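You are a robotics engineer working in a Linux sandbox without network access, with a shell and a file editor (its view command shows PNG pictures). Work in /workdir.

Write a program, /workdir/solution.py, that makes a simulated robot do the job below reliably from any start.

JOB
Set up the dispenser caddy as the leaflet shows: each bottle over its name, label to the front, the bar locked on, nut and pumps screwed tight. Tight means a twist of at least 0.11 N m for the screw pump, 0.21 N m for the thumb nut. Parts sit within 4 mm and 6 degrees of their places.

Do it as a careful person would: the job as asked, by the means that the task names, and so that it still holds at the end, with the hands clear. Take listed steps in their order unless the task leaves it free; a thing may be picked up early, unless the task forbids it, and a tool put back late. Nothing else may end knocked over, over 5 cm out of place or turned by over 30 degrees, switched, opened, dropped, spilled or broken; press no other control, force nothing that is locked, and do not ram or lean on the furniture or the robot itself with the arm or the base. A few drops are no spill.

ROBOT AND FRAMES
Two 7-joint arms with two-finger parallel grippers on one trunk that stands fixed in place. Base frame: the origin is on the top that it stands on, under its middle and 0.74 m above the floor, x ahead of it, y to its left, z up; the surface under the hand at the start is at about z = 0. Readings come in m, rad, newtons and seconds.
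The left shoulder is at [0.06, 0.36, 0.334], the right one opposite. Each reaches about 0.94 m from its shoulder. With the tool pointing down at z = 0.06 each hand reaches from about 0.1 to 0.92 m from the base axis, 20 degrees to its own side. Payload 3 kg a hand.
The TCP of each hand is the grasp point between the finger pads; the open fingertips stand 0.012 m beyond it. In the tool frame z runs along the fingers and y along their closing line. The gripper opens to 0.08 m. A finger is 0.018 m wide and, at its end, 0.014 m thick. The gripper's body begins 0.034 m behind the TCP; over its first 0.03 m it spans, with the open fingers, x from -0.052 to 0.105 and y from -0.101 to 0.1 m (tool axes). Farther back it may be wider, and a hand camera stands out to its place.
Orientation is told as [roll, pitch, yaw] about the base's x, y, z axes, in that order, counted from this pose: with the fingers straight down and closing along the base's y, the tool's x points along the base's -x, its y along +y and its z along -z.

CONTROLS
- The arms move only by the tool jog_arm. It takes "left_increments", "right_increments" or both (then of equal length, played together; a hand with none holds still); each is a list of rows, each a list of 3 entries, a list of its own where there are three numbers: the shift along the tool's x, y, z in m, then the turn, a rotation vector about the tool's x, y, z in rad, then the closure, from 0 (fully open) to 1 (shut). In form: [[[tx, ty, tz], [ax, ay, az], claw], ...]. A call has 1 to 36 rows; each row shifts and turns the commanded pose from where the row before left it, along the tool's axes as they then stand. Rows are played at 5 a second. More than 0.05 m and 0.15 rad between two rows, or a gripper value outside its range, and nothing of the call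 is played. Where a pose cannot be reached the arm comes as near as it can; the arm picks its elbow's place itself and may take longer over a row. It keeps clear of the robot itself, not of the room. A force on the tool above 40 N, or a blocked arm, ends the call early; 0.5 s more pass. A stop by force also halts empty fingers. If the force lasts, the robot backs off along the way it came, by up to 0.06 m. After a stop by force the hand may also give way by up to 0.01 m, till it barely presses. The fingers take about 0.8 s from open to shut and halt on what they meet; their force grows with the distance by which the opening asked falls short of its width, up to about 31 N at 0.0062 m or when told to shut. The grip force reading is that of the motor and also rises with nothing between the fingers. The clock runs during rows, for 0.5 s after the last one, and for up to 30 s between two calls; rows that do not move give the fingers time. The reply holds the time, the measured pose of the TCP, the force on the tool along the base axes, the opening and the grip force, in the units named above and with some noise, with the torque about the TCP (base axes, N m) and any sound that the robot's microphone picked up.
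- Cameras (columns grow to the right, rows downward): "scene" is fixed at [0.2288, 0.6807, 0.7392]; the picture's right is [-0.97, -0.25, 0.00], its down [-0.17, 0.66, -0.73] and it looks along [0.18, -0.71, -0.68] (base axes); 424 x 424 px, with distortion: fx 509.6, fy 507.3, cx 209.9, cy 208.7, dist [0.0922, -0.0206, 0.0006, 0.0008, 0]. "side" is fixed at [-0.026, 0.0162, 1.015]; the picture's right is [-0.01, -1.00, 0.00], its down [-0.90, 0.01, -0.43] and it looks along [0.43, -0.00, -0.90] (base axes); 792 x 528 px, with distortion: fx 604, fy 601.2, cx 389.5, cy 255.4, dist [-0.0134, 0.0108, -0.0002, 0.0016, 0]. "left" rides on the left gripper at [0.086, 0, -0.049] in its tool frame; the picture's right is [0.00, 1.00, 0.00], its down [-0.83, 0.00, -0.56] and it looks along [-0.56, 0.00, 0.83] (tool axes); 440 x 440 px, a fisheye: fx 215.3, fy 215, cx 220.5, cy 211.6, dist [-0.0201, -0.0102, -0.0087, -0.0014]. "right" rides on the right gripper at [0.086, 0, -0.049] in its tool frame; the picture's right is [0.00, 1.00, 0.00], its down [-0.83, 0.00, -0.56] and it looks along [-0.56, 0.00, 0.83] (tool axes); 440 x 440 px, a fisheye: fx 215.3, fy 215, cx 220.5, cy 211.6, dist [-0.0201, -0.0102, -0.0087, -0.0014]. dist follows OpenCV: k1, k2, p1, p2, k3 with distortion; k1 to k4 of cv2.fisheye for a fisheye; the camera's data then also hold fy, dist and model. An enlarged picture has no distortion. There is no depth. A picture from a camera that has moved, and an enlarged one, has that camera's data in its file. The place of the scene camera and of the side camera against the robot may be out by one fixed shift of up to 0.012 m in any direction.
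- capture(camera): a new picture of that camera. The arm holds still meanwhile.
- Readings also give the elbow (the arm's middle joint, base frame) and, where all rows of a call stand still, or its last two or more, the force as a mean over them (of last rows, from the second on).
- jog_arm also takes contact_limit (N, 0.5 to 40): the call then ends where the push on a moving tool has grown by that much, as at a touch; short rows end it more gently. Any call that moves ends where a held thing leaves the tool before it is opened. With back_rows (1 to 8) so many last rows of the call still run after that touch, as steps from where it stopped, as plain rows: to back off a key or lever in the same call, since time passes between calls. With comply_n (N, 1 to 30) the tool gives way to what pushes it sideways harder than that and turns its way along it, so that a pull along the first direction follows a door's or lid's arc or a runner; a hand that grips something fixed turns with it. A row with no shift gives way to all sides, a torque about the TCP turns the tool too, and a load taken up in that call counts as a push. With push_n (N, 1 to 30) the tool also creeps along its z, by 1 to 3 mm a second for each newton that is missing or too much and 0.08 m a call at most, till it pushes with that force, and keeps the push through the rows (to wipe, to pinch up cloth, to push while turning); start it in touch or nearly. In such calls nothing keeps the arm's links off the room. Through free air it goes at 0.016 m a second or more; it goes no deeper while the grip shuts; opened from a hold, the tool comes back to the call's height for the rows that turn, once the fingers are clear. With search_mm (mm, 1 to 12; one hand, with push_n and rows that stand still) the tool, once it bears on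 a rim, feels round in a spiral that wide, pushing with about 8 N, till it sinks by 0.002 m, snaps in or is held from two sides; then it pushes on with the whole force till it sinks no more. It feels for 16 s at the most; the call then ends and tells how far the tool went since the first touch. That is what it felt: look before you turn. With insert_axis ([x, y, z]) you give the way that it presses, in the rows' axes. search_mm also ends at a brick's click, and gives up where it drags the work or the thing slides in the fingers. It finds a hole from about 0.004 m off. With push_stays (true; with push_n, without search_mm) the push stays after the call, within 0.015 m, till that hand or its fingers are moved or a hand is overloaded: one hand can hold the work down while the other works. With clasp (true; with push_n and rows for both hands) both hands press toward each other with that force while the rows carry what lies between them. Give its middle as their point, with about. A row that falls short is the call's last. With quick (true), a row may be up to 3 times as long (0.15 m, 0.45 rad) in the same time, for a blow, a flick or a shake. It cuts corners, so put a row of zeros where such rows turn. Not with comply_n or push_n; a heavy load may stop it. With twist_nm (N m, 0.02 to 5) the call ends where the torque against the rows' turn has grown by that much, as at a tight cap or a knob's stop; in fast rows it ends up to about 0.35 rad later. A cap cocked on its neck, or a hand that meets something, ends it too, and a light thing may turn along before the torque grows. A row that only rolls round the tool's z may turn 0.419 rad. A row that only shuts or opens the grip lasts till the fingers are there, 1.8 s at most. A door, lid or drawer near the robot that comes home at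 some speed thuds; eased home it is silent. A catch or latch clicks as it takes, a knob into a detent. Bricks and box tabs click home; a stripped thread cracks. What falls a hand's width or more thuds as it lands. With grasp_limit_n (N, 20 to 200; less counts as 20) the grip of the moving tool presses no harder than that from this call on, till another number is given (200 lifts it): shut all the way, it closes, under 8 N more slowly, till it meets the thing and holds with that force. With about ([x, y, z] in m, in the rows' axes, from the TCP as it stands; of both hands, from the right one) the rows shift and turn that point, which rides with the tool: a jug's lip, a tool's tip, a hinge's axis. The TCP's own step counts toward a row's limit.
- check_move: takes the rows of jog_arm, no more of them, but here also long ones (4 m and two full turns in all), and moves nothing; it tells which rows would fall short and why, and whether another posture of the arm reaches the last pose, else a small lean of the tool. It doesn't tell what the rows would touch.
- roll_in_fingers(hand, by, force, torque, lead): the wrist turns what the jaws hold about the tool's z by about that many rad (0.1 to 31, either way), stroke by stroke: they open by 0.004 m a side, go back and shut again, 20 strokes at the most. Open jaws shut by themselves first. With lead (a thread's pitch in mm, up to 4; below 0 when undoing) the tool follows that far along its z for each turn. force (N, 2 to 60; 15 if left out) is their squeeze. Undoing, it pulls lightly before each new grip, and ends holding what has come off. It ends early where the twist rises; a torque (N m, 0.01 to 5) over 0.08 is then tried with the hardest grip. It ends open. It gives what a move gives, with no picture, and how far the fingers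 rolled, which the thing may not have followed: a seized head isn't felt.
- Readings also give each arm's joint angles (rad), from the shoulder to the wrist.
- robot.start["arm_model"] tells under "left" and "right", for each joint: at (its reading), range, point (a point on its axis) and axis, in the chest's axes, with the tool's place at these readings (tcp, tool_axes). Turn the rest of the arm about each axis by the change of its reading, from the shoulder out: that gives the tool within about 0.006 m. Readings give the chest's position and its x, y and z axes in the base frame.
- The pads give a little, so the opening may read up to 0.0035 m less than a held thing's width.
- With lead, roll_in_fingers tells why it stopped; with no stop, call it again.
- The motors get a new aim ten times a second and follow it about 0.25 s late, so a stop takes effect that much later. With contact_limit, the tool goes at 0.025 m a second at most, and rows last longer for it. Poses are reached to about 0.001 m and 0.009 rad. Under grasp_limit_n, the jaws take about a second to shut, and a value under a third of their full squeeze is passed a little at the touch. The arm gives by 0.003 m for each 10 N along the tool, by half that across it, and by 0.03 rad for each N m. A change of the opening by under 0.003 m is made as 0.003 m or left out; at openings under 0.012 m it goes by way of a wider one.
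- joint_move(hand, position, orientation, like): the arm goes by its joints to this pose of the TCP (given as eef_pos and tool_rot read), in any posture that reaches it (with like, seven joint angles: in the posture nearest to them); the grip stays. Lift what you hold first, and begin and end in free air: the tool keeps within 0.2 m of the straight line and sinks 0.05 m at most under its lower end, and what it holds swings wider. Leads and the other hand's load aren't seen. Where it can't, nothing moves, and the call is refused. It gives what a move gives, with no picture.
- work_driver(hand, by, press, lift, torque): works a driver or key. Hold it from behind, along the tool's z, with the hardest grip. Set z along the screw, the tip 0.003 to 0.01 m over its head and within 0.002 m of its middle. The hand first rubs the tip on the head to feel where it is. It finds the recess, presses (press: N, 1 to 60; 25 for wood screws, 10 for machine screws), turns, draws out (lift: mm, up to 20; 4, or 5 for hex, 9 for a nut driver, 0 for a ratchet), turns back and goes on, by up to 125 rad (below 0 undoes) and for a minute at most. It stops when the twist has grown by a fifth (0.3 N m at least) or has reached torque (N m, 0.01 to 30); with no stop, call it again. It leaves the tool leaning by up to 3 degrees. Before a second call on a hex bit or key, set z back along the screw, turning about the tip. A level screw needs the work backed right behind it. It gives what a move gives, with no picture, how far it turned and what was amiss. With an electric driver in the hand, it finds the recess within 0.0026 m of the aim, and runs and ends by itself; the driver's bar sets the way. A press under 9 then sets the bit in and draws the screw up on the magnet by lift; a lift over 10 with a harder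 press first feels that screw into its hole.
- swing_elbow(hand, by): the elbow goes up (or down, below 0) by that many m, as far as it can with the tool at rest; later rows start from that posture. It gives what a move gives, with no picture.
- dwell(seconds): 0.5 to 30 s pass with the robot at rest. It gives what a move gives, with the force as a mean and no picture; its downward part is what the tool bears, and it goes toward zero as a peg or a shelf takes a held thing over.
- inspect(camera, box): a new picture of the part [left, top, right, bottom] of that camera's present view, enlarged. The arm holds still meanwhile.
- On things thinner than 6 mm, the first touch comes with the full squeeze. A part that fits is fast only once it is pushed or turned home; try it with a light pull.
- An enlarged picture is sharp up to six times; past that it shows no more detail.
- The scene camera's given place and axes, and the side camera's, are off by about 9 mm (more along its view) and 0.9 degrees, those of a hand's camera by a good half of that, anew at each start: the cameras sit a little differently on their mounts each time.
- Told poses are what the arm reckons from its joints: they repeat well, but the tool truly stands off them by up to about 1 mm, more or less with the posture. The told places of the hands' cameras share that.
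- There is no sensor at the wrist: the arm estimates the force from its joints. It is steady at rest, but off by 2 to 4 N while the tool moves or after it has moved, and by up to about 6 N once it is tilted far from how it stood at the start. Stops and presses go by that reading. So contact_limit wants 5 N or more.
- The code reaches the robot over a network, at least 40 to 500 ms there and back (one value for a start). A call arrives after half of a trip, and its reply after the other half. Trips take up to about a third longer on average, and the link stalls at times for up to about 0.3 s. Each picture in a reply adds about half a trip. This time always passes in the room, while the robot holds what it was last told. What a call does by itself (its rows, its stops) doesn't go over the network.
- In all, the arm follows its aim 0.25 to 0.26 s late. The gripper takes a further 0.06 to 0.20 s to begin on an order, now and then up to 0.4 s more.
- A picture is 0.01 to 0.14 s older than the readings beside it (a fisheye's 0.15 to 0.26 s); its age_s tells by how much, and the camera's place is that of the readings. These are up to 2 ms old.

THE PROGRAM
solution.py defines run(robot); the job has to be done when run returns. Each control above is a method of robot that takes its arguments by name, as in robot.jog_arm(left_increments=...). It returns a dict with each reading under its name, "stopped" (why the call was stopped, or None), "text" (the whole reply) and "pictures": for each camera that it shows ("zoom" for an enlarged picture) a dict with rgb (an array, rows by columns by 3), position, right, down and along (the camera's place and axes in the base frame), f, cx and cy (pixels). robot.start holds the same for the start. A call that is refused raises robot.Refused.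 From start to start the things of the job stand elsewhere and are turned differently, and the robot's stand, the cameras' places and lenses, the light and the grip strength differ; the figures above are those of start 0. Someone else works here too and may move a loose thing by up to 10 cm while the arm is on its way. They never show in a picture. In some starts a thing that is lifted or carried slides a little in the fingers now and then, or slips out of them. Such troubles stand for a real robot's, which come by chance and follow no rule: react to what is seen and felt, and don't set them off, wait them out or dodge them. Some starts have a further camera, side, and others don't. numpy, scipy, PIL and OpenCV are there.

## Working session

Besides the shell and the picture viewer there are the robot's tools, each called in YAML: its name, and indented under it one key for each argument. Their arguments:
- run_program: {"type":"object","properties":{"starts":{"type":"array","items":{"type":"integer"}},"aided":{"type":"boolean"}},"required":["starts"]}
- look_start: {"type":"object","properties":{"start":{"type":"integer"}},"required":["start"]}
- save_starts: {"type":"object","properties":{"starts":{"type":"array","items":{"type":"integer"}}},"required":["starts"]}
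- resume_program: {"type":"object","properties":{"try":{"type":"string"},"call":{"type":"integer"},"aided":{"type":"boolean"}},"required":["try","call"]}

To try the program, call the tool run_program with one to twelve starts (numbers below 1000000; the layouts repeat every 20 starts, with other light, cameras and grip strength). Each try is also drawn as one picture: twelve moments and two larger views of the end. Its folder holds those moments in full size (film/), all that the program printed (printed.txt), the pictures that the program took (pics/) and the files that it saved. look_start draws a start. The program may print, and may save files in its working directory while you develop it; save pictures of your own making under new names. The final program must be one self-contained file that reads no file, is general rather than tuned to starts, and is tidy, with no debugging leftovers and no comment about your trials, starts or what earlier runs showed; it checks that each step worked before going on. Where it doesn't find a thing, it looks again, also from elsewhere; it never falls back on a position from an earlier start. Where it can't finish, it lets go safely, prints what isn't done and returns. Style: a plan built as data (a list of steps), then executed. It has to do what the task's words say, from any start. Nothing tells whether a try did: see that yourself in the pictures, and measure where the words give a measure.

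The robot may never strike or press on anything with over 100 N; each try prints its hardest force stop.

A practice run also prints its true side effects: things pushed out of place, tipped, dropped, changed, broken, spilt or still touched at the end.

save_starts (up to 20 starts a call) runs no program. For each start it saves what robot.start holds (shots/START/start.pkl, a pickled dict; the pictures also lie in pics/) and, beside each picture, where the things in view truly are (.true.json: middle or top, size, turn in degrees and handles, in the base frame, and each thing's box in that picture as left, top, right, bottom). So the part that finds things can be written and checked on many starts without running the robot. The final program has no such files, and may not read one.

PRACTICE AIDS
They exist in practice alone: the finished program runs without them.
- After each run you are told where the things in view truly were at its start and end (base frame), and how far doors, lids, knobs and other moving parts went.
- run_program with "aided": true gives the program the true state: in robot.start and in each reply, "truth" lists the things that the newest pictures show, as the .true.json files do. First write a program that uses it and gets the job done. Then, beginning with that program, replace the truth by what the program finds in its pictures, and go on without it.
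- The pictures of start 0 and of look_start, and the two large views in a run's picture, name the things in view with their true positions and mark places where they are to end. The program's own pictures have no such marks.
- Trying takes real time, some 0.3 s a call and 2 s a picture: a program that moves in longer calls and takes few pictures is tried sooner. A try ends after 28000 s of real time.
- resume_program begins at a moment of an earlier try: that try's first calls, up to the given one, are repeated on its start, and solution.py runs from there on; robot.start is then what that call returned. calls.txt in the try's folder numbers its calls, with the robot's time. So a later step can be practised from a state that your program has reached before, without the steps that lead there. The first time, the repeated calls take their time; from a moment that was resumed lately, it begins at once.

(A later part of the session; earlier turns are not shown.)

```bash
cd /workdir && cat src/g_job.py
```

```text
# ----------------------------------------------------------------- the job

SURVEY = [('left', 0.42), ('left', 0.13), ('right', -0.38), ('right', -0.12)]
NOOKS = [(0.15, 0.15), (0.15, -0.15), (0.5, -0.4), (0.5, 0.45), (0.15, 0.6), (0.2, -0.52)]
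NUDGES = np.array([radius * compass(angle) for radius, count in ((0, 1), (1, 6), (1.9, 10)) for angle in angles(count)])
SLIDES = [(0.001, 0.008, 0.04), (0.003, 0.08, 0.12), (0.007, 0.25, 0.12)]    # shift, pitch and roll in the fingers
ROLLS = np.linspace(-0.3, 0.3, 17)      # how far a pump may roll as the fingers shut
LAGS = np.arange(-0.15, 1.1, 0.15)      # how far a pump may stay behind the fingers that turn it
NUT_TORQUE, NUT_TORQUE_LIMIT = 0.37, 0.6
NUT_TURN, COLLAR_TURN = 37.6, 12.6      # from being set on until they meet their seats


class Job:
    def __init__(self, robot):
        self.rig = Rig(robot)
        self.arms, self.busy = list(self.rig.arms.values()), None
        self.leaflet, self.rest = Item(leaflet_shape(), name='leaflet', twins=[spin(HALF * Z)]), Thing(rest_shape())
        self.caddy = Item(caddy_shape(), name='caddy', twins=[spin(HALF * Z)])
        self.stand = Item(stand_shape(), name='pump stand')
        self.bottles = {name: make_bottle(name, colour) for name, colour in zip(POCKETS, ('brown', 'green', 'white'))}
        self.bar, self.nut, self.pumps = make_bar(), make_nut(), [make_pump() for _ in POCKETS]
        self.items = [self.leaflet, self.caddy, self.stand, *self.bottles.values(), self.bar, *self.pumps, self.nut]
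        self.scene = Scene(robot_body() + self.items + [self.rest])
        for name, x in POCKETS.items():
            self.bottles[name].goals = [Place(frame((x, 0, POCKET_FLOOR)), self.caddy, (0.13, 0.026))]
        self.bar.goals = [Place(frame((BAR_MIDDLE, 0, POST_TOP)), self.caddy, (0.05, 0.032), aside=0.06)]
        self.nut.goals = [Place(standing((POST, 0, NUT_LOOSE), yaw), self.caddy, (0.04, 0.016), 0.0025,
                                thread=NUT_LOOSE - BAR_TOP) for yaw in angles(12)]
        self.necks = {name: Place(standing((x, 0, COLLAR_LOOSE), 0.04), self.caddy, (TUBE + 0.03, 0.018), 0.0025,
                                  thread=COLLAR_LOOSE - COLLAR_TIGHT) for name, x in POCKETS.items()}
        self.holes = [Place(standing((x, 0, STAND_TOP), yaw), self.stand, (TUBE + 0.025, TUBE + 0.008), 0.04, 0.003)
                      for x in STAND_HOLES for yaw in angles(12)]
        self.fitted = {}    # the parts that are in their places for good, with their poses on the caddy

    def fit_in(self, part, offset):
        """From now on a part is one with the caddy."""
        self.caddy.shape, self.fitted[part] = self.caddy.shape.joined(part.shape, offset), offset
        for group in (self.items, self.scene.members, self.pumps):
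            if part in group:
                group.remove(part)

    # moving about

    def travel(self, arm, goal):
        """Move a hand: directly, or else by way of its parking place or the middle of the table."""
        room = Room(self.scene.without(arm.held))
        for stops in ([goal], [PARKING[arm.side], goal], [CROSSING, goal]):
            routes = [arm.route(a, b, room, arm.opening, arm.load) for a, b in zip([arm.pose] + stops, stops)]
            if all(routes):
                for route in routes:
                    arm.travel(route)
                return
        raise Trouble(f'there is no clear way for the {arm.side} arm')

    def park(self, arm):
        if separation(arm.pose, PARKING[arm.side])[0] > 0.02:
            self.travel(arm, PARKING[arm.side])

    def use(self, arm):
        """Clear the way for one arm."""
        self.busy = arm
        self.park(arm.other)

    # looking

    def seats(self, item):
        """The poses that a part has in the places made for it, with their play."""
        if item in self.pumps and self.stand.pose is not None:
            yield [hole.pose for hole in self.holes], RESTING
        if self.caddy.pose is None:
            return
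        if item in self.pumps:
            yield [neck.pose @ standing(-0.002 * Z, yaw) for neck in self.necks.values() for yaw in angles(8)], THREADED
        elif item is self.nut:
            yield [self.caddy.pose @ frame((POST, 0, z)) for z in (NUT_LOOSE, BAR_TOP)], THREADED
        elif item.goals:
            yield [item.goals[0].pose], SEATED

    def on_rest(self, item):
        return item is self.bar and abs(item.pose[2, 3] - REST_TOP) < 0.004 and tilt_of(item.pose) < 0.05

    def find(self, item, views, former):
        hints, known = list(self.seats(item)), [] if former is None else [former]
        if known:
            near = [([pose for pose in poses if separation(pose, former)[0] < 0.012], play) for poses, play in hints]
            hints = near + [(known, RESTING)] + hints
        fit = locate(item, hints, views, self.scene.without(item))
        if fit.fair or fit.good:
            item.pose = min((fit.pose @ turn for turn in item.same),
                            key=lambda pose: 9 * tilt_of(pose) + sum(separation(pose, old)[1] for old in known))
            if self.on_rest(item):
                self.rest.pose = item.pose @ frame((0.005, 0, -REST_TOP))

    def confirm(self, item, views, slack):
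        """Whether views bear out an item's pose, or at least don't speak against it; it follows them beyond a slack."""
        evidence = evidence_on(item, views, self.scene)
        fit = evidence.follow(item.pose, [0.3 * RESTING, RESTING])
        if fit.present and item.drift(fit.pose) > slack:
            item.pose = fit.pose
        return fit.present or fit.area < 0.002 and evidence.rate(item.pose).support > -0.1

    def take_stock(self, views, items, slack, anew=None):
        """Check some items against views, and look anew for those that are not where they were."""
        doubtful = {item: item.pose for item in items
                    if item is anew or item.pose is None or not self.confirm(item, views, slack)}
        for item in doubtful:
            item.pose = None
        for item, former in doubtful.items():
            self.find(item, views, former)

    def overview(self):
        views = []
        for side, y in SURVEY:
            arm = self.rig.arms[side]
            self.use(arm)
            self.travel(arm, frame((0.4, y, 0.36), rotation(0.5 * Y) @ DOWN))
            arm.open()
            views.append(arm.look())
        return views

    def look_round(self, item, views, arms):
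        """A close view of an item from a side that the views so far leave out."""
        points, outward = marks_on(item)
        others, room = self.scene.without(item).things, Room(self.scene)

        def sight(eye):
            clear = unhidden(np.array(eye), points, others)
            return clear, clear & (np.sum(unit(eye - points) * outward, 1) > 0.37)

        @lru_cache(None)
        def worth(eye):
            clear, facing = sight(eye)
            repeats = sum(np.linalg.norm(eye - view.eye) < 0.1 for view in views)
            return 2 * clear.mean() + 8 * (facing & fresh).mean() - repeats

        fresh = ~np.any([sight(view.eye)[1] for view in views] + [np.zeros(len(points), bool)], 0)
        options = [(cost + arm.strain(pose) + (2 if views else 0.4) * (arm is not self.busy) - worth(eye), arm, pose)
                   for cost, eye, pose in viewpoints(item.middle) for arm in arms if not arm.held]
        for _, arm, pose in by_cost(options):
            if pose[2, 3] > 0.16 and room.clearance(arm, [pose], FULL_OPENING) > 0.025:
                self.use(arm)
                route = arm.route(arm.pose, pose, room, FULL_OPENING)
                if route and arm.reaches(pose):
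                    arm.travel(route)
                    arm.open()
                    return arm.look(item.corners)
        raise Trouble(f'there is no way to look at the {item.name}')

    def views_of(self, item, count, arms):
        views = []
        for _ in range(count):
            views.append(self.look_round(item, views, arms))
        return views

    def search(self, item):
        """Look for a missing item behind other things and in the corners of the table."""
        hides = [thing.middle for thing in (self.caddy, self.stand) if thing.pose is not None]
        for spot in hides + [np.r_[nook, 0.03] for nook in NOOKS]:
            nook = Item(Shape([box(0.1, 0.1, 0.03)]), frame(spot), 'table')
            self.find(item, self.views_of(nook, 2, self.arms), None)
            if item.pose is not None:
                return
        raise Trouble(f'the {item.name} is nowhere to be seen')

    def examine(self, item):
        """Place an item and its neighbours from close by, and find the label of a bottle."""
        if item.pose is None:
            self.search(item)
        views = []
        for _ in range(6):
            views.append(self.look_round(item, views, self.arms))
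            if len(views) > 1:
                centre = item.middle
                near = [other for other in self.items if other.pose is None
                        or other.shape.distance(apply(inverse(other.pose), [centre])) < 0.1]
                self.take_stock(views, near, 0.001, item)
                if item.pose is None or self.caddy.pose is None:
                    raise Trouble(f'the {item.name} or the caddy is not where it was')
                if np.linalg.norm(item.middle - centre) > 0.025:
                    views = []
                elif item.sides != 4 or read_label(item, views, self.scene.without(item)) or len(views) > 3:
                    return
        raise Trouble(f'the {item.name} cannot be made out')

    def refit(self, item, view, plays, slack=0.0, leeway=0.012):
        """Bring an item's pose up to date with one more view."""
        fit = evidence_on(item, [view], self.scene).follow(item.pose, plays)
        if not fit.present or np.linalg.norm(fit.pose[:3, 3] - item.pose[:3, 3]) > leeway:
            raise Trouble(f'the {item.name} is not where it was')
        if item.drift(fit.pose) > slack:
            item.pose = fit.pose

    def watch(self, part, view):
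        """Bring the caddy and a screw part on it up to date with one more view; returns the part's pose on it."""
        offset = inverse(self.caddy.pose) @ part.pose
        self.refit(self.caddy, view, [0.3 * RESTING, RESTING], leeway=0.04)
        part.pose = self.caddy.pose @ standing(np.r_[part.goals[0].offset[:2, 3], offset[2, 3]], heading(offset[:3, 0]))
        evidence, play = evidence_on(part, [view], self.scene), THREADED * (1, 1, 0.6, 1, 1, 0.4)
        if part in self.pumps:
            lag = max(LAGS, key=lambda lag: evidence.sharpen(part.pose @ spin(lag * Z), play).outline - 0.02 * abs(lag))
            part.pose = part.pose @ spin(lag * Z)
        self.refit(part, view, [play, THREADED * (1.5, 1.5, 1, 1, 1, 0.4)])
        part.pose = part.goals[0].threaded(part.pose)
        return inverse(self.caddy.pose) @ part.pose

    # taking and putting

    def places_for(self, part):
        """A part's goals; then where it can be put down to be gripped afresh: upright, lying, or just as it is held."""
        yield part.goals
        room = Room(self.scene.without(part))
        spots = [standing(spot, yaw) for spot in free_spots(room) for yaw in angles(8)]
        upright = [Place(spot) for spot in spots]
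        if part in self.pumps:
            upright = [hole for hole in self.holes if self.stand.pose is not None
                       and room.gap(Thing(part.shape, shifted(hole.pose, 0.005 * Z))) > -0.001]
        elif part is self.bar and self.rest.pose is not None:
            upright += [Place(self.rest.pose @ standing(REST_TOP * Z, yaw)) for yaw in angles(2)]
        yield rated_places(part, upright, final_holds(part, self.arms, room, (-1, 0.6)), room)
        rolled = [rest @ spin(roll * Z) for rest in part.rests if rest[2, 2] < 0.5
                  for roll in angles(part.sides if rest[2, 2] > -0.9 else 1)]
        lifts = [-lowest(part.shape, pose) for pose in rolled]
        flat = [Place(spot @ shifted(pose, lift * Z), slack=0.012, aimed=False, cost=400 * lift)
                for pose, lift in zip(rolled, lifts) for spot in spots]
        slanted = [backed(frame(part.spot, rotation(side * Z) @ rotation(lean * Y) @ DOWN), 0.005)
                   for side in angles(part.sides) for lean in angles(4) + TURN / 8]
        onward = [(2.5 if grasp[2, 2] < 0 else 10, arm, grasp) for arm in self.arms for grasp in slanted
                  if grasp[2, 2] > 0 or part in self.pumps or lowest(hand_shape(40), grasp) > 0.002]
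        yield rated_places(part, flat, final_holds(part, self.arms, room, (0.6, 1.1)) + onward, room)
        yield from (places_as_held(part, arm.grasp, room) for arm in self.arms if arm.held is part)

    def plan_pick(self, part, fineness):
        """Arm, grasp, way out and place for moving a part, best to a goal or to where it can go on from; or None."""
        scene, arms = self.scene.without(part), {arm: 0.2 * (arm is not self.busy) for arm in self.arms}
        picks, better, doubtful = Picks(part, scene, arms, fineness), [], []

        def promising():
            for places in self.places_for(part):
                dead_ends = []
                for *plan, place in picks.towards(places):
                    if place in dead_ends:
                        continue
                    if not better or any(Picks(replace(part, pose=place.pose), scene, arms).towards(better)):
                        yield *plan, place
                        continue
                    doubtful.append((*plan, place))
                    dead_ends.append(place)
                    if len(dead_ends) > 7:
                        break
                better.extend(places)
            yield from doubtful

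        for arm, grasp, way, place in promising():
            self.use(arm)
            if arm.reaches(part.pose @ grasp, shifted(part.pose @ grasp, way[-1]), place.pose @ grasp):
                return arm, grasp, way, place
        return None

    def draw_out(self, part):
        """Slide a part that lies where it cannot be taken into the open; not far if the bar's rest goes along."""
        moved, reach = ([part, self.rest], 0.041) if self.on_rest(part) else ([part], 0.28)
        room, whole = Room(self.scene.without(*moved)), Room(self.scene)
        touches = by_cost((arm.strain(hand) + 20 * np.linalg.norm(spot - part.middle) + 10 * opening
                           + part.tried(arm, hand), arm, hand, opening)
                          for spot, hand, opening in touches_on(part) for arm in self.arms)
        touches = ((arm, hand, opening) for _, arm, hand, opening in touches
                   if hand_fits(arm, hand, opening, room) > SNUG and arm.posture(hand) is not None
                   and arm.route(PARKING[arm.side], backed(hand), whole, opening))
        shifts = ways_along(part, self.arms, room, reach)
        for shift, (arm, hand, opening) in itertools.product(shifts, itertools.islice(touches, 60)):
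< truncated lines 271-275 >
...)
                    arm.grip(opening, LIGHTEST)
                    self.travel(arm, backed(hand))
                    arm.draw(hand, shift)
                    part.pose = shifted(part.pose, shift)
                    return
        raise Trouble(f'there is no way to take the {part.name} and put it down')

    def approach(self, arm, part, grasp):
        """Go to where the hand stands ready to take a part; returns its view from there."""
        arm.grip(part.opening(grasp))
        self.travel(arm, backed(part.pose @ grasp))
        return arm.look(part.corners)

    def take_aim(self, arm, place, anchor_in_view, slack=0.0):
        """See how the held part sits in the fingers and where its place is."""
        part, plays = arm.held, []
        view = arm.look(np.vstack([part.corners, apply(place.pose, part.spot)]))
        for shift, pitch, roll in SLIDES:
            plays.append(freedom((shift, min(shift, 0.0015), shift), (0.007, pitch, 0.007), arm.pose[:3, :3]))
            if part.grip(arm.grasp).round:
                plays[-1][3:, 5] = roll * part.pose[:3, 2]
        self.refit(part, view, plays, slack, 0.04)
        if part in self.pumps and place in part.goals:
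            part.pose = swivelled(part, view.detail, self.scene.without(part), ROLLS)
        arm.grasp = inverse(part.pose) @ arm.pose
        if place.anchor and anchor_in_view:
            self.refit(place.anchor, view, [0.3 * RESTING, RESTING], slack)

    def set_down(self, arm, place):
        """Lower the held part from the entrance of a place until it sits there; returns whether it does."""
        part, room = arm.held, Room(self.scene.without(arm.held))

        def hand(offset):
            return shifted(place.pose, offset) @ arm.grasp

        for stage, height in enumerate(place.stops[1:] + place.stops[-1:] if place.aimed else ()):
            self.take_aim(arm, place, stage == 0 or not place.aside)
            if hand_fits(arm, hand(0 * Z), part.opening(arm.grasp), room) < SNUG / 2:
                return False
            level = hand((part.pose[2, 3] - place.pose[2, 3]) * Z)
            if arm.move([level, level, hand(height * Z)], SLOW, contact_limit=10):
                return False
        for nudge in place.mesh * NUDGES[:None if place.anchor else 1]:
            above = hand(nudge + place.stops[-1] * Z)
            arm.go([above], SLOW)
            arm.trim(above)
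            arm.move([hand(nudge - 0.003 * Z)], GENTLE, contact_limit=7)
            if part.pose[2, 3] < place.pose[2, 3] + place.slack:
                return True
            arm.go([shifted(arm.pose, (above[2, 3] - arm.pose[2, 3]) * Z)], SLOW)
            self.take_aim(arm, place, not place.aside, 0.002)
        return False

    def deliver(self, arm, *planned):
        """Put the held part down as planned, or else into the best kind of place that will have it."""
        part, failed = arm.held, []
        for places in itertools.chain([planned], self.places_for(part)):
            room = Room(self.scene.without(part))
            routes = ((place, way_to_place(arm, part, arm.grasp, arm.pose, place, room))
                      for _, place in by_cost((arm.strain(one.pose @ arm.grasp) + one.cost, one) for one in places)
                      if all(separation(place.pose, other.pose)[0] > 0.001 for other in failed))
            place, route = next(((place, route) for place, route in routes
                                 if route and arm.reaches(place.pose @ arm.grasp)), (None, None))
            if place:
                arm.travel(route)
                if self.set_down(arm, place):
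                    return arm.let_go()
                arm.go([shifted(arm.pose, (place.stops[0] + place.pose[2, 3] - part.pose[2, 3]) * Z)], SLOW)
                failed.append(place)
        raise Trouble(f'the {part.name} cannot be put down')

    def bring(self, choose):
        """Move a part until it is seen to sit in one of its goals; returns it."""
        for _ in range(7):
            part = choose()
            self.examine(part)
            if part is not choose():
                continue
            if any(goal.holds(part) for goal in part.goals):
                return part
            if Room(self.scene.without(part, self.caddy)).gap(Thing(part.shape, part.goals[0].pose)) < 0:
                raise Trouble(f'something lies in the place of the {part.name}')
            plan = self.plan_pick(part, 1) or self.plan_pick(part, 3)
            if not plan:
                self.draw_out(part)
                continue
            arm, grasp, way_out, place = plan
            part.tries.append((arm, part.pose @ grasp))
            self.refit(part, self.approach(arm, part, grasp), [0.3 * RESTING, RESTING])
            arm.take(part, grasp)
            arm.go([shifted(arm.pose, offset) for offset in way_out], SLOW, contact_limit=14)
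            part.goals[0].turned = 0.0
            self.deliver(arm, place)
        raise Trouble(f'the {part.name} does not stay in its place')

    # screwing

    def plan_stroke(self, part, sides, angle):
        """Arm, grasp and sweep for turning a screw part in by up to an angle, from one of some sides with costs."""
        room = Room(self.scene.without(part))
        part.pose = part.goals[0].threaded(part.pose)
        for sweep in (angle, 0.7 * angle, 0.4 * angle):
            options = []
            for arm, (side, cost) in itertools.product(self.arms, sides.items()):
                grasp = frame(part.spot, rotation(side * Z) @ DOWN)
                poses = [part.pose @ grasp @ spin(share * sweep * Z) for share in np.linspace(0, 1, 12)]
                options.append((cost + max(map(arm.strain, poses)) + 0.5 * (arm is not self.busy), arm, grasp, poses))
            for _, arm, grasp, poses in by_cost(options):
                if room.clearance(arm, poses, part.opening(grasp)) > SNUG:
                    self.use(arm)
                    route = arm.route(arm.pose, backed(poses[0]), Room(self.scene), part.opening(grasp))
                    if route and arm.reaches(poses[0], poses[-1]):
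                        return arm, grasp, sweep
        raise Trouble(f'there is no room to turn the {part.name}')

    def stroke(self, part, sides, angle, pitch, force, pace, **limits):
        """Turn a screw part in by up to an angle; returns whether a torque limit was met, and its pose on the caddy."""
        arm, grasp, sweep = self.plan_stroke(part, sides, angle)
        self.watch(part, self.approach(arm, part, grasp))
        arm.take(part, grasp, force)
        goal, start = part.goals[0], arm.pose
        goal.turned += sweep
        stopped = arm.turn(sweep, pitch, pace, **limits)
        goal.turned += separation(start, arm.pose)[1] - sweep
        arm.let_go()
        if stopped and 'torque' not in stopped:
            raise Trouble(f'the arm was stopped at the {part.name}: {stopped}')
        return bool(stopped), self.watch(part, arm.look(part.corners))

    def pump_for(self, name):
        """The pump on a bottle, or else the handiest of those that are on none."""
        def order(pump):
            if pump.pose is None:
                return 1, 9
            on = [other for other, neck in self.necks.items() if separation(neck.pose, pump.pose)[0] < 0.015]
            if on:
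                return 0 if name in on else 2, 0
            return 1, round(tilt_of(pump.pose)) + 0.01 * self.pumps.index(pump)
        pump = min(self.pumps, key=order)
        pump.goals = [self.necks[name]]
        return pump

    # the steps

    def get_bearings(self):
        for arm in self.arms:
            arm.camera.error = frame()
            arm.go([shifted(arm.pose, max(0.43 - arm.pose[2, 3], 0) * Z)])
        for item in self.items:
            item.pose = None
        views = self.overview()
        self.scene.find_sides(views)
        self.take_stock(views, [self.leaflet, self.caddy, self.stand, *self.bottles.values()], 0)
        if self.caddy.pose is None or self.leaflet.pose is None:
            raise Trouble('the caddy or the leaflet is not in sight')
        self.scene.back = max(thing.corners[:, 0].max() for thing in (self.caddy, self.leaflet))
        for arm in self.arms[::-1]:
            close = self.views_of(self.caddy, 5, [arm])
            if calibrate(arm.camera, self.caddy, close, Scene(robot_body() + [self.leaflet])) > 0.002:
                raise Trouble(f'the views of the {arm.side} camera do not agree')
        self.scene.find_sides(views)
        self.take_stock(views, [item for item in self.items if item is not self.caddy], 0)

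    def seat(self, part):
        self.fit_in(self.bring(lambda: part), part.goals[0].offset)

    def seat_bottle(self, name):
        self.seat(self.bottles[name])

    def seat_bar(self):
        self.seat(self.bar)

    def screw_nut(self):
        """Run the nut down in long strokes; once it has resisted two short, slow ones, give it a last twist."""
        nut, sides, resisted = self.bring(lambda: self.nut), dict.fromkeys(angles(12), 0), 0
        for _ in range(32):
            ahead, before = NUT_TURN - nut.goals[0].turned, self.caddy.pose
            if ahead > 0.3 and not resisted:
                met, offset = self.stroke(nut, sides, min(ahead, HALF), NUT_PITCH, LIGHTEST, EASY, twist_nm=NUT_TORQUE)
            else:
                angle = np.clip(-ahead, 0.35, 0.7)
                met, offset = self.stroke(nut, sides, angle, NUT_PITCH, HARDEST, GENTLE, twist_nm=NUT_TORQUE)
            resisted = resisted + 1 if met or separation(before, self.caddy.pose)[1] > 0.1 else 0
            if resisted > 1 and offset[2, 3] < BAR_TOP + 0.0025:
                self.stroke(nut, sides, 0.45, NUT_PITCH, HARDEST, EASY, twist_nm=NUT_TORQUE_LIMIT)
                return self.fit_in(nut, frame((POST, 0, BAR_TOP)))
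            if resisted > 3:
                break
        raise Trouble('the nut does not come tight on the bar')

    def screw_pump(self, name):
        """Turn a pump in, stroke by stroke, until it is down and stays behind in light fingers."""
        pump, neck, lags = self.bring(lambda: self.pump_for(name)), self.necks[name], 0
        yaw = heading((inverse(self.caddy.pose) @ pump.pose)[:3, 0])
        if not neck.turned:
            neck.first_yaw = yaw
        neck.turned -= wrap(neck.turned + yaw - neck.first_yaw)
        for _ in range(14):
            angle = 0.6 if lags else np.clip(COLLAR_TURN + 0.5 - neck.turned, 0.6, HALF)
            offset = self.stroke(pump, {-QUARTER: 0, QUARTER: 0.4}, angle, COLLAR_PITCH, LIGHTEST, STEADY)[1]
            lag = wrap(neck.turned + heading(offset[:3, 0]) - neck.first_yaw)
            neck.turned, lags = neck.turned - lag, lags + 1 if lag > 0.25 else 0
            if lags + (neck.turned > COLLAR_TURN - 0.3) > 1 and offset[2, 3] < COLLAR_TIGHT + 0.0025:
                return self.fit_in(pump, standing((POCKETS[name], 0, COLLAR_TIGHT), heading(offset[:3, 0])))
        raise Trouble(f'the pump of the {name} does not come tight')

    def check_all(self):
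        """See that every part still sits in its place, and take the hands away."""
        views = self.views_of(self.caddy, 2, self.arms)
        self.take_stock(views, [self.caddy], 0)
        if self.caddy.pose is None:
            raise Trouble('the caddy is not where it was')
        for part, offset in self.fitted.items():
            part.pose = self.caddy.pose @ offset
        apart = replace(self.scene, members=[*self.scene.without(self.caddy).members, *self.fitted,
                                             Thing(caddy_shape(), self.caddy.pose)])
        for part in self.fitted:
            if evidence_on(part, views, apart).rate(part.pose).match < 0.5:
                raise Trouble(f'the {part.name} is not seen in its place')
        for arm in self.arms:
            self.park(arm)

    # after trouble

    def stand_back(self):
        """Take the hands out of what they were doing; they keep a loose part."""
        self.rig.call('dwell', seconds=1)
        for arm in self.arms:
            part = arm.held
            if part and not any(goal.holds(part) for goal in part.goals):
                arm.move([shifted(arm.pose, max(0.15 - lowest(part.shape, part.pose), 0) * Z)], SLOW, contact_limit=14)
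            elif not part and arm.closure == 1 and arm.opening > 0.003:
                arm.abandon()
            elif arm.pose[2, 3] < 0.16:
                arm.let_go()

    def recover(self):
        """See where everything is now, and put down what is held."""
        self.stand_back()
        self.pumps = self.pumps[1:] + self.pumps[:1]
        held = [arm.held for arm in self.arms]
        self.take_stock(self.overview(), [item for item in self.items if item not in held], 0.004)
        if self.caddy.pose is None:
            self.search(self.caddy)
        self.empty_hands()

    def empty_hands(self):
        for arm in self.arms:
            if arm.held:
                self.use(arm)
                self.deliver(arm)

    def leave(self):
        """End with empty hands that are clear of everything."""
        for action in (self.stand_back, self.empty_hands, *[arm.abandon for arm in self.arms if arm.held],
                       *[partial(self.park, arm) for arm in self.arms]):
            try:
                action()
            except Exception as trouble:
                print('trouble:', trouble)


@dataclass
class Step:
    """What to do, and for which bottles; among these the order is free."""
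    task: str
    action: object
    names: tuple = ((),)


EACH_BOTTLE = [(name,) for name in POCKETS]
PLAN = [
    Step('find the things on the table', Job.get_bearings),
    Step('stand the {} over its name, label to the front', Job.seat_bottle, EACH_BOTTLE),
    Step('lay the bar over the necks and the stud', Job.seat_bar),
    Step('screw the nut tight', Job.screw_nut),
    Step('screw a pump tight on the {}', Job.screw_pump, EACH_BOTTLE),
    Step('check the finished caddy', Job.check_all),
]
ATTEMPTS = 5


def carry_out(job, step):
    """Do a step, with fresh attempts after trouble; returns the tasks that are left undone."""
    waiting, troubled = list(step.names), False
    for _ in range(ATTEMPTS + 2 * len(waiting)):
        try:
            if troubled and step is not PLAN[0]:
                job.recover()
            step.action(job, *waiting[0])
            print('done:', step.task.format(*waiting.pop(0)))
            troubled = False
        except Exception as trouble:
            print('trouble:', trouble)
            waiting, troubled = waiting[1:] + waiting[:1], True
        if not waiting:
            break
    return [step.task.format(*names) for names in waiting]


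def run(robot):
    job, undone = Job(robot), []
    for step in PLAN:
        undone += [step.task.format(*names) for names in step.names] if undone else carry_out(job, step)
    job.leave()
    for task in undone:
        print('NOT DONE:', task)
```

```bash
cd /workdir && cat src/e_arm.py
```

```text
# ------------------------------------------------------------------- arms

STEADY, EASY, SLOW, GENTLE = (0.025, 0.14), (0.005, 0.095), (0.005, 0.05), (0.001, 0.02)    # length and angle of a row
FULL_OPENING = 0.08
LIGHTEST, HARDEST = 20, 200     # limits of the grip
STANDOFF = 0.07     # how far from a part the hand stands ready
ROOMY = 0.02        # the gap to be kept while the arm swings
SIDESTEPS = [0 * Z] + [0.06 * compass(angle) for angle in angles(6)]
OVERHANG = 0.08     # how far the arm may go beyond the right side of the table
PARKING = {'left': frame((0.32, 0.56, 0.52), DOWN), 'right': frame((0.36, -0.36, 0.56), DOWN)}
CROSSING = frame((0.33, 0, 0.33), DOWN)
FLANKS = np.array([(0, -0.08, -0.06), (0, 0.08, -0.06)])    # points of a hand that keep away from the other arm's foot
LEVERS = np.array([0.4, 0.4, 0.3, 0.3, 0.1, 0.15, 0.1])     # about how far each joint moves the hand per radian


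class Trouble(Exception):
    """Something did not go as it should."""


def backed(pose, distance=STANDOFF):
    return pose @ frame(-distance * Z)


def line_of(points, count=5):
    """Points spread along the lines that join some points."""
    return np.vstack([np.linspace(a, b, count) for a, b in zip(points, points[1:])])


class Room:
    """What a moving arm has to keep clear of: things, walls and the other arm where that is parked."""

    def __init__(self, scene):
        self.scene = scene
        self.points = np.vstack([apply(thing.pose, thing.shape.skin) for thing in scene.things])
        self.squares = np.sum(self.points ** 2, 1)
        self.complete = all(thing.pose is not None for thing in scene.members if isinstance(thing, Item))

    def around(self, centre, radius):
        return self.points[self.points @ (2 * centre) - self.squares > centre @ centre - radius ** 2]

    def gap(self, thing):
        """How far a thing is from other things and the walls, up to 0.04."""
        shape = thing.shape
        local = apply(inverse(thing.pose), self.around(thing.middle, shape.radius + 0.04))
        near = local[((local < shape.low - 0.04) | (local > shape.high + 0.04)) @ np.ones(3) == 0]
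        return min(shape.distance(near).min() if len(near) else 1, 0.04, self.wall_gap(thing.corners))

    def wall_gap(self, points):
        return min(points[:, 1].min() - self.scene.right + OVERHANG, self.scene.back - points[:, 0].max())

    def arm_gap(self, arm, pose):
        wrist, elbow = arm.joints(pose)
        along = elbow - wrist
        offsets = self.around(wrist + 0.35 * along, 0.25) - wrist
        offsets -= np.clip(offsets @ along / (along @ along), 0, 0.7)[:, None] * along
        apart = np.linalg.norm(arm.skeleton(pose)[:, None] - arm.other.parked_skeleton, axis=2).min()
        nearest = min(np.linalg.norm(offsets, axis=1).min(initial=1), wrist[2], self.wall_gap(np.array([wrist, elbow])))
        flanks = apply(pose, FLANKS)
        from_foot = np.hypot(*(flanks - arm.other.shoulder).T[:2]) - np.interp(flanks[:, 2], (0.1, 0.15), (0.16, 0.185))
        return min(nearest - 0.07, 0.4 * (apart - 0.212), from_foot.min())

    def clearance(self, arm, poses, opening, load=None, hopeless=0.0):
        """The least gap on a way of the hand; a load is a thing with its pose in the tool's frame."""
        least = 0.04
        for pose in poses:
            hand = hand_at(pose, opening)
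            least = min(least, self.gap(hand), self.arm_gap(arm, pose), 4 * hand.corners[:, 2].min())
            if load:
                carried = Thing(load.shape, pose @ load.pose)
                least = min(least, self.gap(carried), carried.corners[:, 2].min())
            if least < hopeless:
                break
        return least


class Linkage:
    """The joints of an arm, from the shoulder to the wrist."""

    def __init__(self, model, chest):
        self.points, self.axes = np.add(model['point'], chest), unit(np.array(model['axis']))
        self.zero, (self.low, self.high) = np.array(model['at']), np.transpose(model['range'])
        self.sense = np.sign(self.axes[0, 2])
        tool_axes = Rotation.from_matrix(np.transpose(model['tool_axes'])).as_matrix()
        self.tool = frame(np.add(model['tcp'], chest), tool_axes)

    def forward(self, posture):
        """The tool's pose, and a point and the axis of each joint."""
        pose, points, axes = frame(), [], []
        for point, axis, turn in zip(self.points, self.axes, posture - self.zero):
            points.append(apply(pose, point))
            axes.append(pose[:3, :3] @ axis)
            pose = nudged(pose, np.r_[0, 0, 0, turn * axes[-1]], points[-1])
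        return pose @ self.tool, np.array(points), np.array(axes)

    def solve(self, pose, posture):
        """The posture near a given one that reaches a pose with the elbow up, or None."""
        upright = np.array([0, 0, 1, 0, 0.16, 0, 0])
        for _ in range(20):
            tool, points, axes = self.forward(posture)
            miss = step_between(tool, pose, tool[:3, 3]) * np.repeat((300, 60), 3)
            jacobian = np.c_[300 * np.cross(axes, tool[:3, 3] - points), 60 * axes]
            step = np.linalg.solve(jacobian @ jacobian.T + np.diag(upright + 0.05), jacobian @ miss - upright * posture)
            posture = np.clip(posture + step / max(1, 2 * np.abs(step).max()), self.low + 0.06, self.high - 0.06)
            if np.abs(step).max() < 0.01 and np.linalg.norm(miss) < 0.5:
                return posture if abs(posture[2]) < 0.5 else None
        return None


class Rig:
    """The robot with its newest readings."""

    def __init__(self, robot):
        self.robot, self.readings = robot, dict(robot.start)
        self.arms = {side: Arm(self, side) for side in SHOULDERS}

    def call(self, control, **arguments):
        try:
            reply = getattr(self.robot, control)(**arguments)
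        except self.robot.Refused as refusal:
            raise Trouble(f'{control} was refused: {refusal}') from refusal
        self.readings.update(reply)
        return reply


class Arm:
    def __init__(self, rig, side):
        self.rig, self.side, self.shoulder, self.camera = rig, side, SHOULDERS[side], Camera()
        self.closure = float(np.clip(1 - self.opening / FULL_OPENING, 0, 1))
        self.linkage = Linkage(rig.readings['arm_model'][side], rig.readings['chest position'])
        self.held = self.grasp = self.held_width = None

    def reading(self, name):
        return np.array(self.rig.readings[f'{self.side}_{name}'], float)

    @property
    def pose(self):
        return frame(self.reading('eef_pos'), Rotation.from_euler('xyz', self.reading('tool_rot')).as_matrix() @ DOWN)

    @property
    def opening(self):
        return float(self.reading('gripper_width'))

    @property
    def load(self):
        return self.held and Thing(self.held.shape, inverse(self.grasp))

    @property
    def other(self):
        return next(arm for arm in self.rig.arms.values() if arm is not self)

    @cached_property
    def parked_skeleton(self):
        return self.skeleton(PARKING[self.side])

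    def twist(self, pose):
        """How far the wrist is turned from the middle of its range."""
        axes = rotation(-heading(pose[:3, 3] - self.shoulder) * Z) @ pose[:3, :3] @ DOWN
        return wrap(self.linkage.sense * heading(rotation(turn_onto(axes[:, 2], Z)) @ axes[:, 0]) - TURN / 8)

    def posture(self, pose):
        bearing = self.linkage.sense * heading(pose[:3, 3] - self.shoulder)
        return self.linkage.solve(pose, np.array([bearing, 0, 0, 2.2, 0, 1, -self.twist(pose) - TURN / 8]))

    def joints(self, pose, elbow=None):
        """About where the wrist and the elbow are at a pose."""
        axis = pose[:3, 2]
        flange = pose[:3, 3] - 0.2104 * axis
        outward = compass(heading(flange - self.shoulder)) + 0.3 * Z if elbow is None else flange - elbow
        wrist = flange - 0.088 * unit(outward - (outward @ axis) * axis)
        span, direction = np.linalg.norm(wrist - self.shoulder), unit(wrist - self.shoulder)
        along = (span ** 2 + 0.3266 ** 2 - 0.3928 ** 2) / (2 * span)
        rise = np.sqrt(max(0.3266 ** 2 - along ** 2, 0)) * unit(Z - direction[2] * direction)
        return wrist, self.shoulder + along * direction + rise

    def skeleton(self, pose):
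        wrist, elbow = self.joints(pose)
        return line_of([self.shoulder, elbow, wrist, apply(pose, -0.2 * Z), apply(pose, -0.06 * Z)])

    def strain(self, pose):
        """How awkward a pose is for this arm; infinite where it is out of reach."""
        wrist, twist, lean = self.joints(pose)[0], abs(self.twist(pose)), HALF - tilt_of(pose)
        span, apart = (np.linalg.norm(wrist - self.shoulder * (1, sign, 1)) for sign in (1, -1))
        if twist > 2.6 or lean > 1.05 or not 0.18 < span < 0.715:
            return np.inf
        excess = (twist - 1.9) / 0.6, (0.31 - span) / 0.06, (span - 0.6) / 0.08, (0.48 - apart) / 0.12
        return sum(max(value, 0) ** 2 for value in excess) + 2 * lean ** 2 + 0.5 * span

    def body(self):
        elbow = self.reading('elbow')
        wrist = self.joints(self.pose, elbow)[0]
        return [hand_at(self.pose, self.opening), limb(self.shoulder, elbow, 0.085), limb(elbow, wrist, 0.075)]

    def perch(self, pose, height, room, opening, load):
        """A pose at a height, with room all round, that is a straight line away; or None."""
        needed = min(0.003, room.clearance(self, [pose], opening) - 0.002)
        for aside in SIDESTEPS:
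            top = shifted(pose, max(height - pose[2, 3], 0) * Z + aside)
            line = between(pose, top, 0.02, 1)[::-1]
            if (room.clearance(self, [top], opening, load) > ROOMY
                    and room.clearance(self, line, opening, load if aside.any() else None, needed) > needed
                    and all(self.posture(pose) is not None for pose in line[::3]
                            if pose is line[0] or separation(pose, self.pose)[0] > 0.04)):
                return top
        return None

    def route(self, start, goal, room, opening, load=None):
        """The lowest clear way, or None: straight to a first pose, by the joints to the last but one, straight on."""
        for height in (0, 0.08, 0.13, 0.17) * room.complete + (0.21, 0.26, 0.31, 0.37, 0.44):
            last = self.perch(goal, height, room, opening, load)
            first = last is not None and self.perch(start, height, room, opening, load)
            if not np.ndim(first):
                continue
            midway = self.linkage.forward((self.posture(first) + self.posture(last)) / 2)[0]
            outward = 0.08 * compass(heading(midway[:3, 3] - self.shoulder))
            for detour in ([], [shifted(midway, outward)], [shifted(midway, -outward)]):
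                postures = [self.posture(pose) for pose in [first, *detour, last]]
                poses = (self.linkage.forward(posture)[0] for a, b in zip(postures, postures[1:])
                         for posture in np.linspace(a, b, int(np.abs(b - a) @ LEVERS / 0.03) + 2))
                if all(map(np.ndim, postures)) and room.clearance(self, poses, opening, load, ROOMY) > ROOMY:
                    return [first, *detour, last, goal]
        return None

    def travel(self, route):
        self.go(route[:1])
        posture = self.posture(route[0])
        if np.abs(self.reading('joint angles') - posture).max() > 0.25:
            self.swing(route[0], posture)
        for stop in route[1:-1]:
            last, posture = posture, self.posture(stop)
            for halt in np.linspace(last, posture, int(np.abs(posture - last)[:6].max() / 0.7) + 2)[1:-1]:
                self.swing(self.linkage.forward(halt)[0], halt)
            self.swing(stop, posture)
        self.go(route[-1:])

    def swing(self, pose, posture):
        """Go to a pose by the joints or, where the robot will not, by rows along the same way."""
        orientation = Rotation.from_matrix(pose[:3, :3] @ DOWN).as_euler('xyz')
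        try:
            stopped = self.rig.call('joint_move', hand=self.side, position=pose[:3, 3].tolist(),
                                    orientation=orientation.tolist(), like=posture.tolist())['stopped']
        except Trouble:
            way = np.linspace(self.reading('joint angles'), posture, 8)[1:-1]
            stopped = self.move([self.linkage.forward(halt)[0] for halt in way] + [pose], STEADY)
        self.follow_load()
        if stopped:
            raise Trouble(f'the {self.side} arm was stopped: {stopped}')

    def rows(self, poses):
        steps = [inverse(a) @ b for a, b in zip([self.pose] + poses, poses)]
        rows = [[step[:3, 3].round(6).tolist(), rotation_vector(step[:3, :3]).round(6).tolist(), self.closure]
                for step in steps]
        return {f'{self.side}_increments': rows}

    def reaches(self, *poses):
        verdicts = (self.rig.call('check_move', **self.rows([pose]))['text'] for pose in poses)
        return (all(self.posture(pose) is not None for pose in poses)
                and all('every row is in reach' in text or 'another posture' in text for text in verdicts))

    def move(self, path, pace, **limits):
        """Follow a path; returns why the robot stopped on the way, or None."""
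        setbacks = 0
        while path:
            poses = along_path([self.pose] + path, *pace)
            now, path = poses[:36], poses[36:]
            stopped = self.rig.call('jog_arm', **self.rows(now), **limits)['stopped']
            self.follow_load()
            if stopped:
                return stopped
            misses = [np.dot(separation(self.pose, pose), (1, 0.15)) for pose in now]
            if misses[-1] > 0.012:
                setbacks, path = setbacks + 1, now[np.argmin(misses):] + path
                if setbacks > 3:
                    raise Trouble(f'the {self.side} arm cannot get there')
        return None

    def go(self, path, pace=STEADY, **limits):
        if len(path) == 1 and np.dot(separation(self.pose, path[0]), (1, 0.1)) < 0.002:
            return
        stopped = self.move(path, pace, **limits)
        if stopped:
            raise Trouble(f'the {self.side} arm was stopped: {stopped}')

    def trim(self, pose):
        """Take up what the last move has left over."""
        for _ in range(2):
            if np.dot(separation(self.pose, pose), (1, 0.08)) > 0.0006:
                self.go([pose, pose], SLOW)

    def follow_load(self):
        if self.held:
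            item, item.pose = self.held, self.pose @ inverse(self.grasp)
            if abs(self.opening - self.held_width) > 0.006 or self.opening < 0.0007:
                self.held = item.pose = None
                raise Trouble(f'the {item.name} has slipped')

    def grip(self, opening, force=HARDEST):
        self.closure = float(1 - opening / FULL_OPENING)
        self.rig.call('jog_arm', **self.rows([self.pose]), grasp_limit_n=force)
        self.rig.call('dwell', seconds=0.6)

    def open(self):
        if self.closure and not self.held:
            self.grip(FULL_OPENING)

    def take(self, part, grasp, force=HARDEST):
        """Go in to a part from where the hand stands ready, and shut the fingers on it."""
        hand = part.pose @ grasp
        if not self.move([backed(hand, STANDOFF - 0.005), backed(hand, 0.01), hand], SLOW, contact_limit=12):
            self.trim(hand)
        if separation(self.pose, hand)[0] > 0.003:
            raise Trouble(f'the fingers met something on their way to the {part.name}')
        self.grip(0, force)
        if abs(self.opening - part.width(grasp)) > 0.004:
            raise Trouble(f'the fingers did not close on the {part.name}')
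        self.held, self.grasp, self.held_width = part, inverse(part.pose) @ self.pose, self.opening

    def turn(self, sweep, pitch, pace, **limits):
        """Turn what the fingers hold along its thread, pressing lightly; returns why the robot stopped, or None."""
        start = self.pose @ frame(0.0008 * Z)
        helix = [start @ standing(angle * pitch / TURN * Z, angle) for angle in np.linspace(0, sweep, 3)]
        return self.move(helix, pace, **limits)

    def draw(self, hand, shift):
        """Go in from where the hand stands ready, press the fingertips on what is there and draw it along."""
        if not self.move([backed(hand, 0.008)], SLOW, contact_limit=10):
            self.move([backed(hand, -0.006)], GENTLE, contact_limit=7)
        self.move([backed(self.pose, -0.002)], GENTLE)
        self.go([shifted(self.pose, shift)], SLOW, push_n=8)
        self.go([backed(self.pose)], SLOW)

    def let_go(self):
        room, self.held = self.held.grip(self.grasp).room if self.held else FINGER_ROOM, None
        if self.closure == 1:
            self.grip(min(self.opening + room, FULL_OPENING))
        clear = backed(self.pose)
        if self.move([clear], SLOW, contact_limit=12):
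            self.pull_free()
            self.go([clear], SLOW, contact_limit=12)

    def pull_free(self):
        """Get a finger out of the ribs of a part by a light, steady pull."""
        for lift in (0.014, 0.006, 0.005, 0.005, 0.005):
            self.go([backed(self.pose, lift)], SLOW)
            self.rig.call('dwell', seconds=15)
            if self.reading('contact_force')[2] > -7:
                return
        raise Trouble(f'a finger of the {self.side} hand is caught')

    def abandon(self):
        """Lower what is in the fingers onto whatever is under it, and let go."""
        if self.closure == 1:
            self.held = None
            self.move([shifted(self.pose, -self.pose[2, 3] * Z)], SLOW, contact_limit=7)
            self.let_go()

    def look(self, points=None):
        """A view of the hand's camera, with the part around some points enlarged."""
        self.rig.call('dwell', seconds=0.6)
        self.follow_load()
        picture = self.rig.call('capture', camera=self.side)['pictures'][self.side]
        view = View(picture, self.camera, [thing for arm in self.rig.arms.values() for thing in arm.body()])
        if points is not None:
            pixels = np.clip(view.project(points), 0, view.size)
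            half = int(np.clip(np.ptp(pixels, axis=0).max() / 2 + 12, 37, 150))
            centre = np.clip((pixels.min(0) + pixels.max(0)) / 2, half, view.size - half).astype(int)
            zoom = self.rig.call('inspect', camera=self.side, box=np.r_[centre - half, centre + half].tolist())
            view.detail = View(zoom['pictures']['zoom'], self.camera, view.screens)
        return view
```

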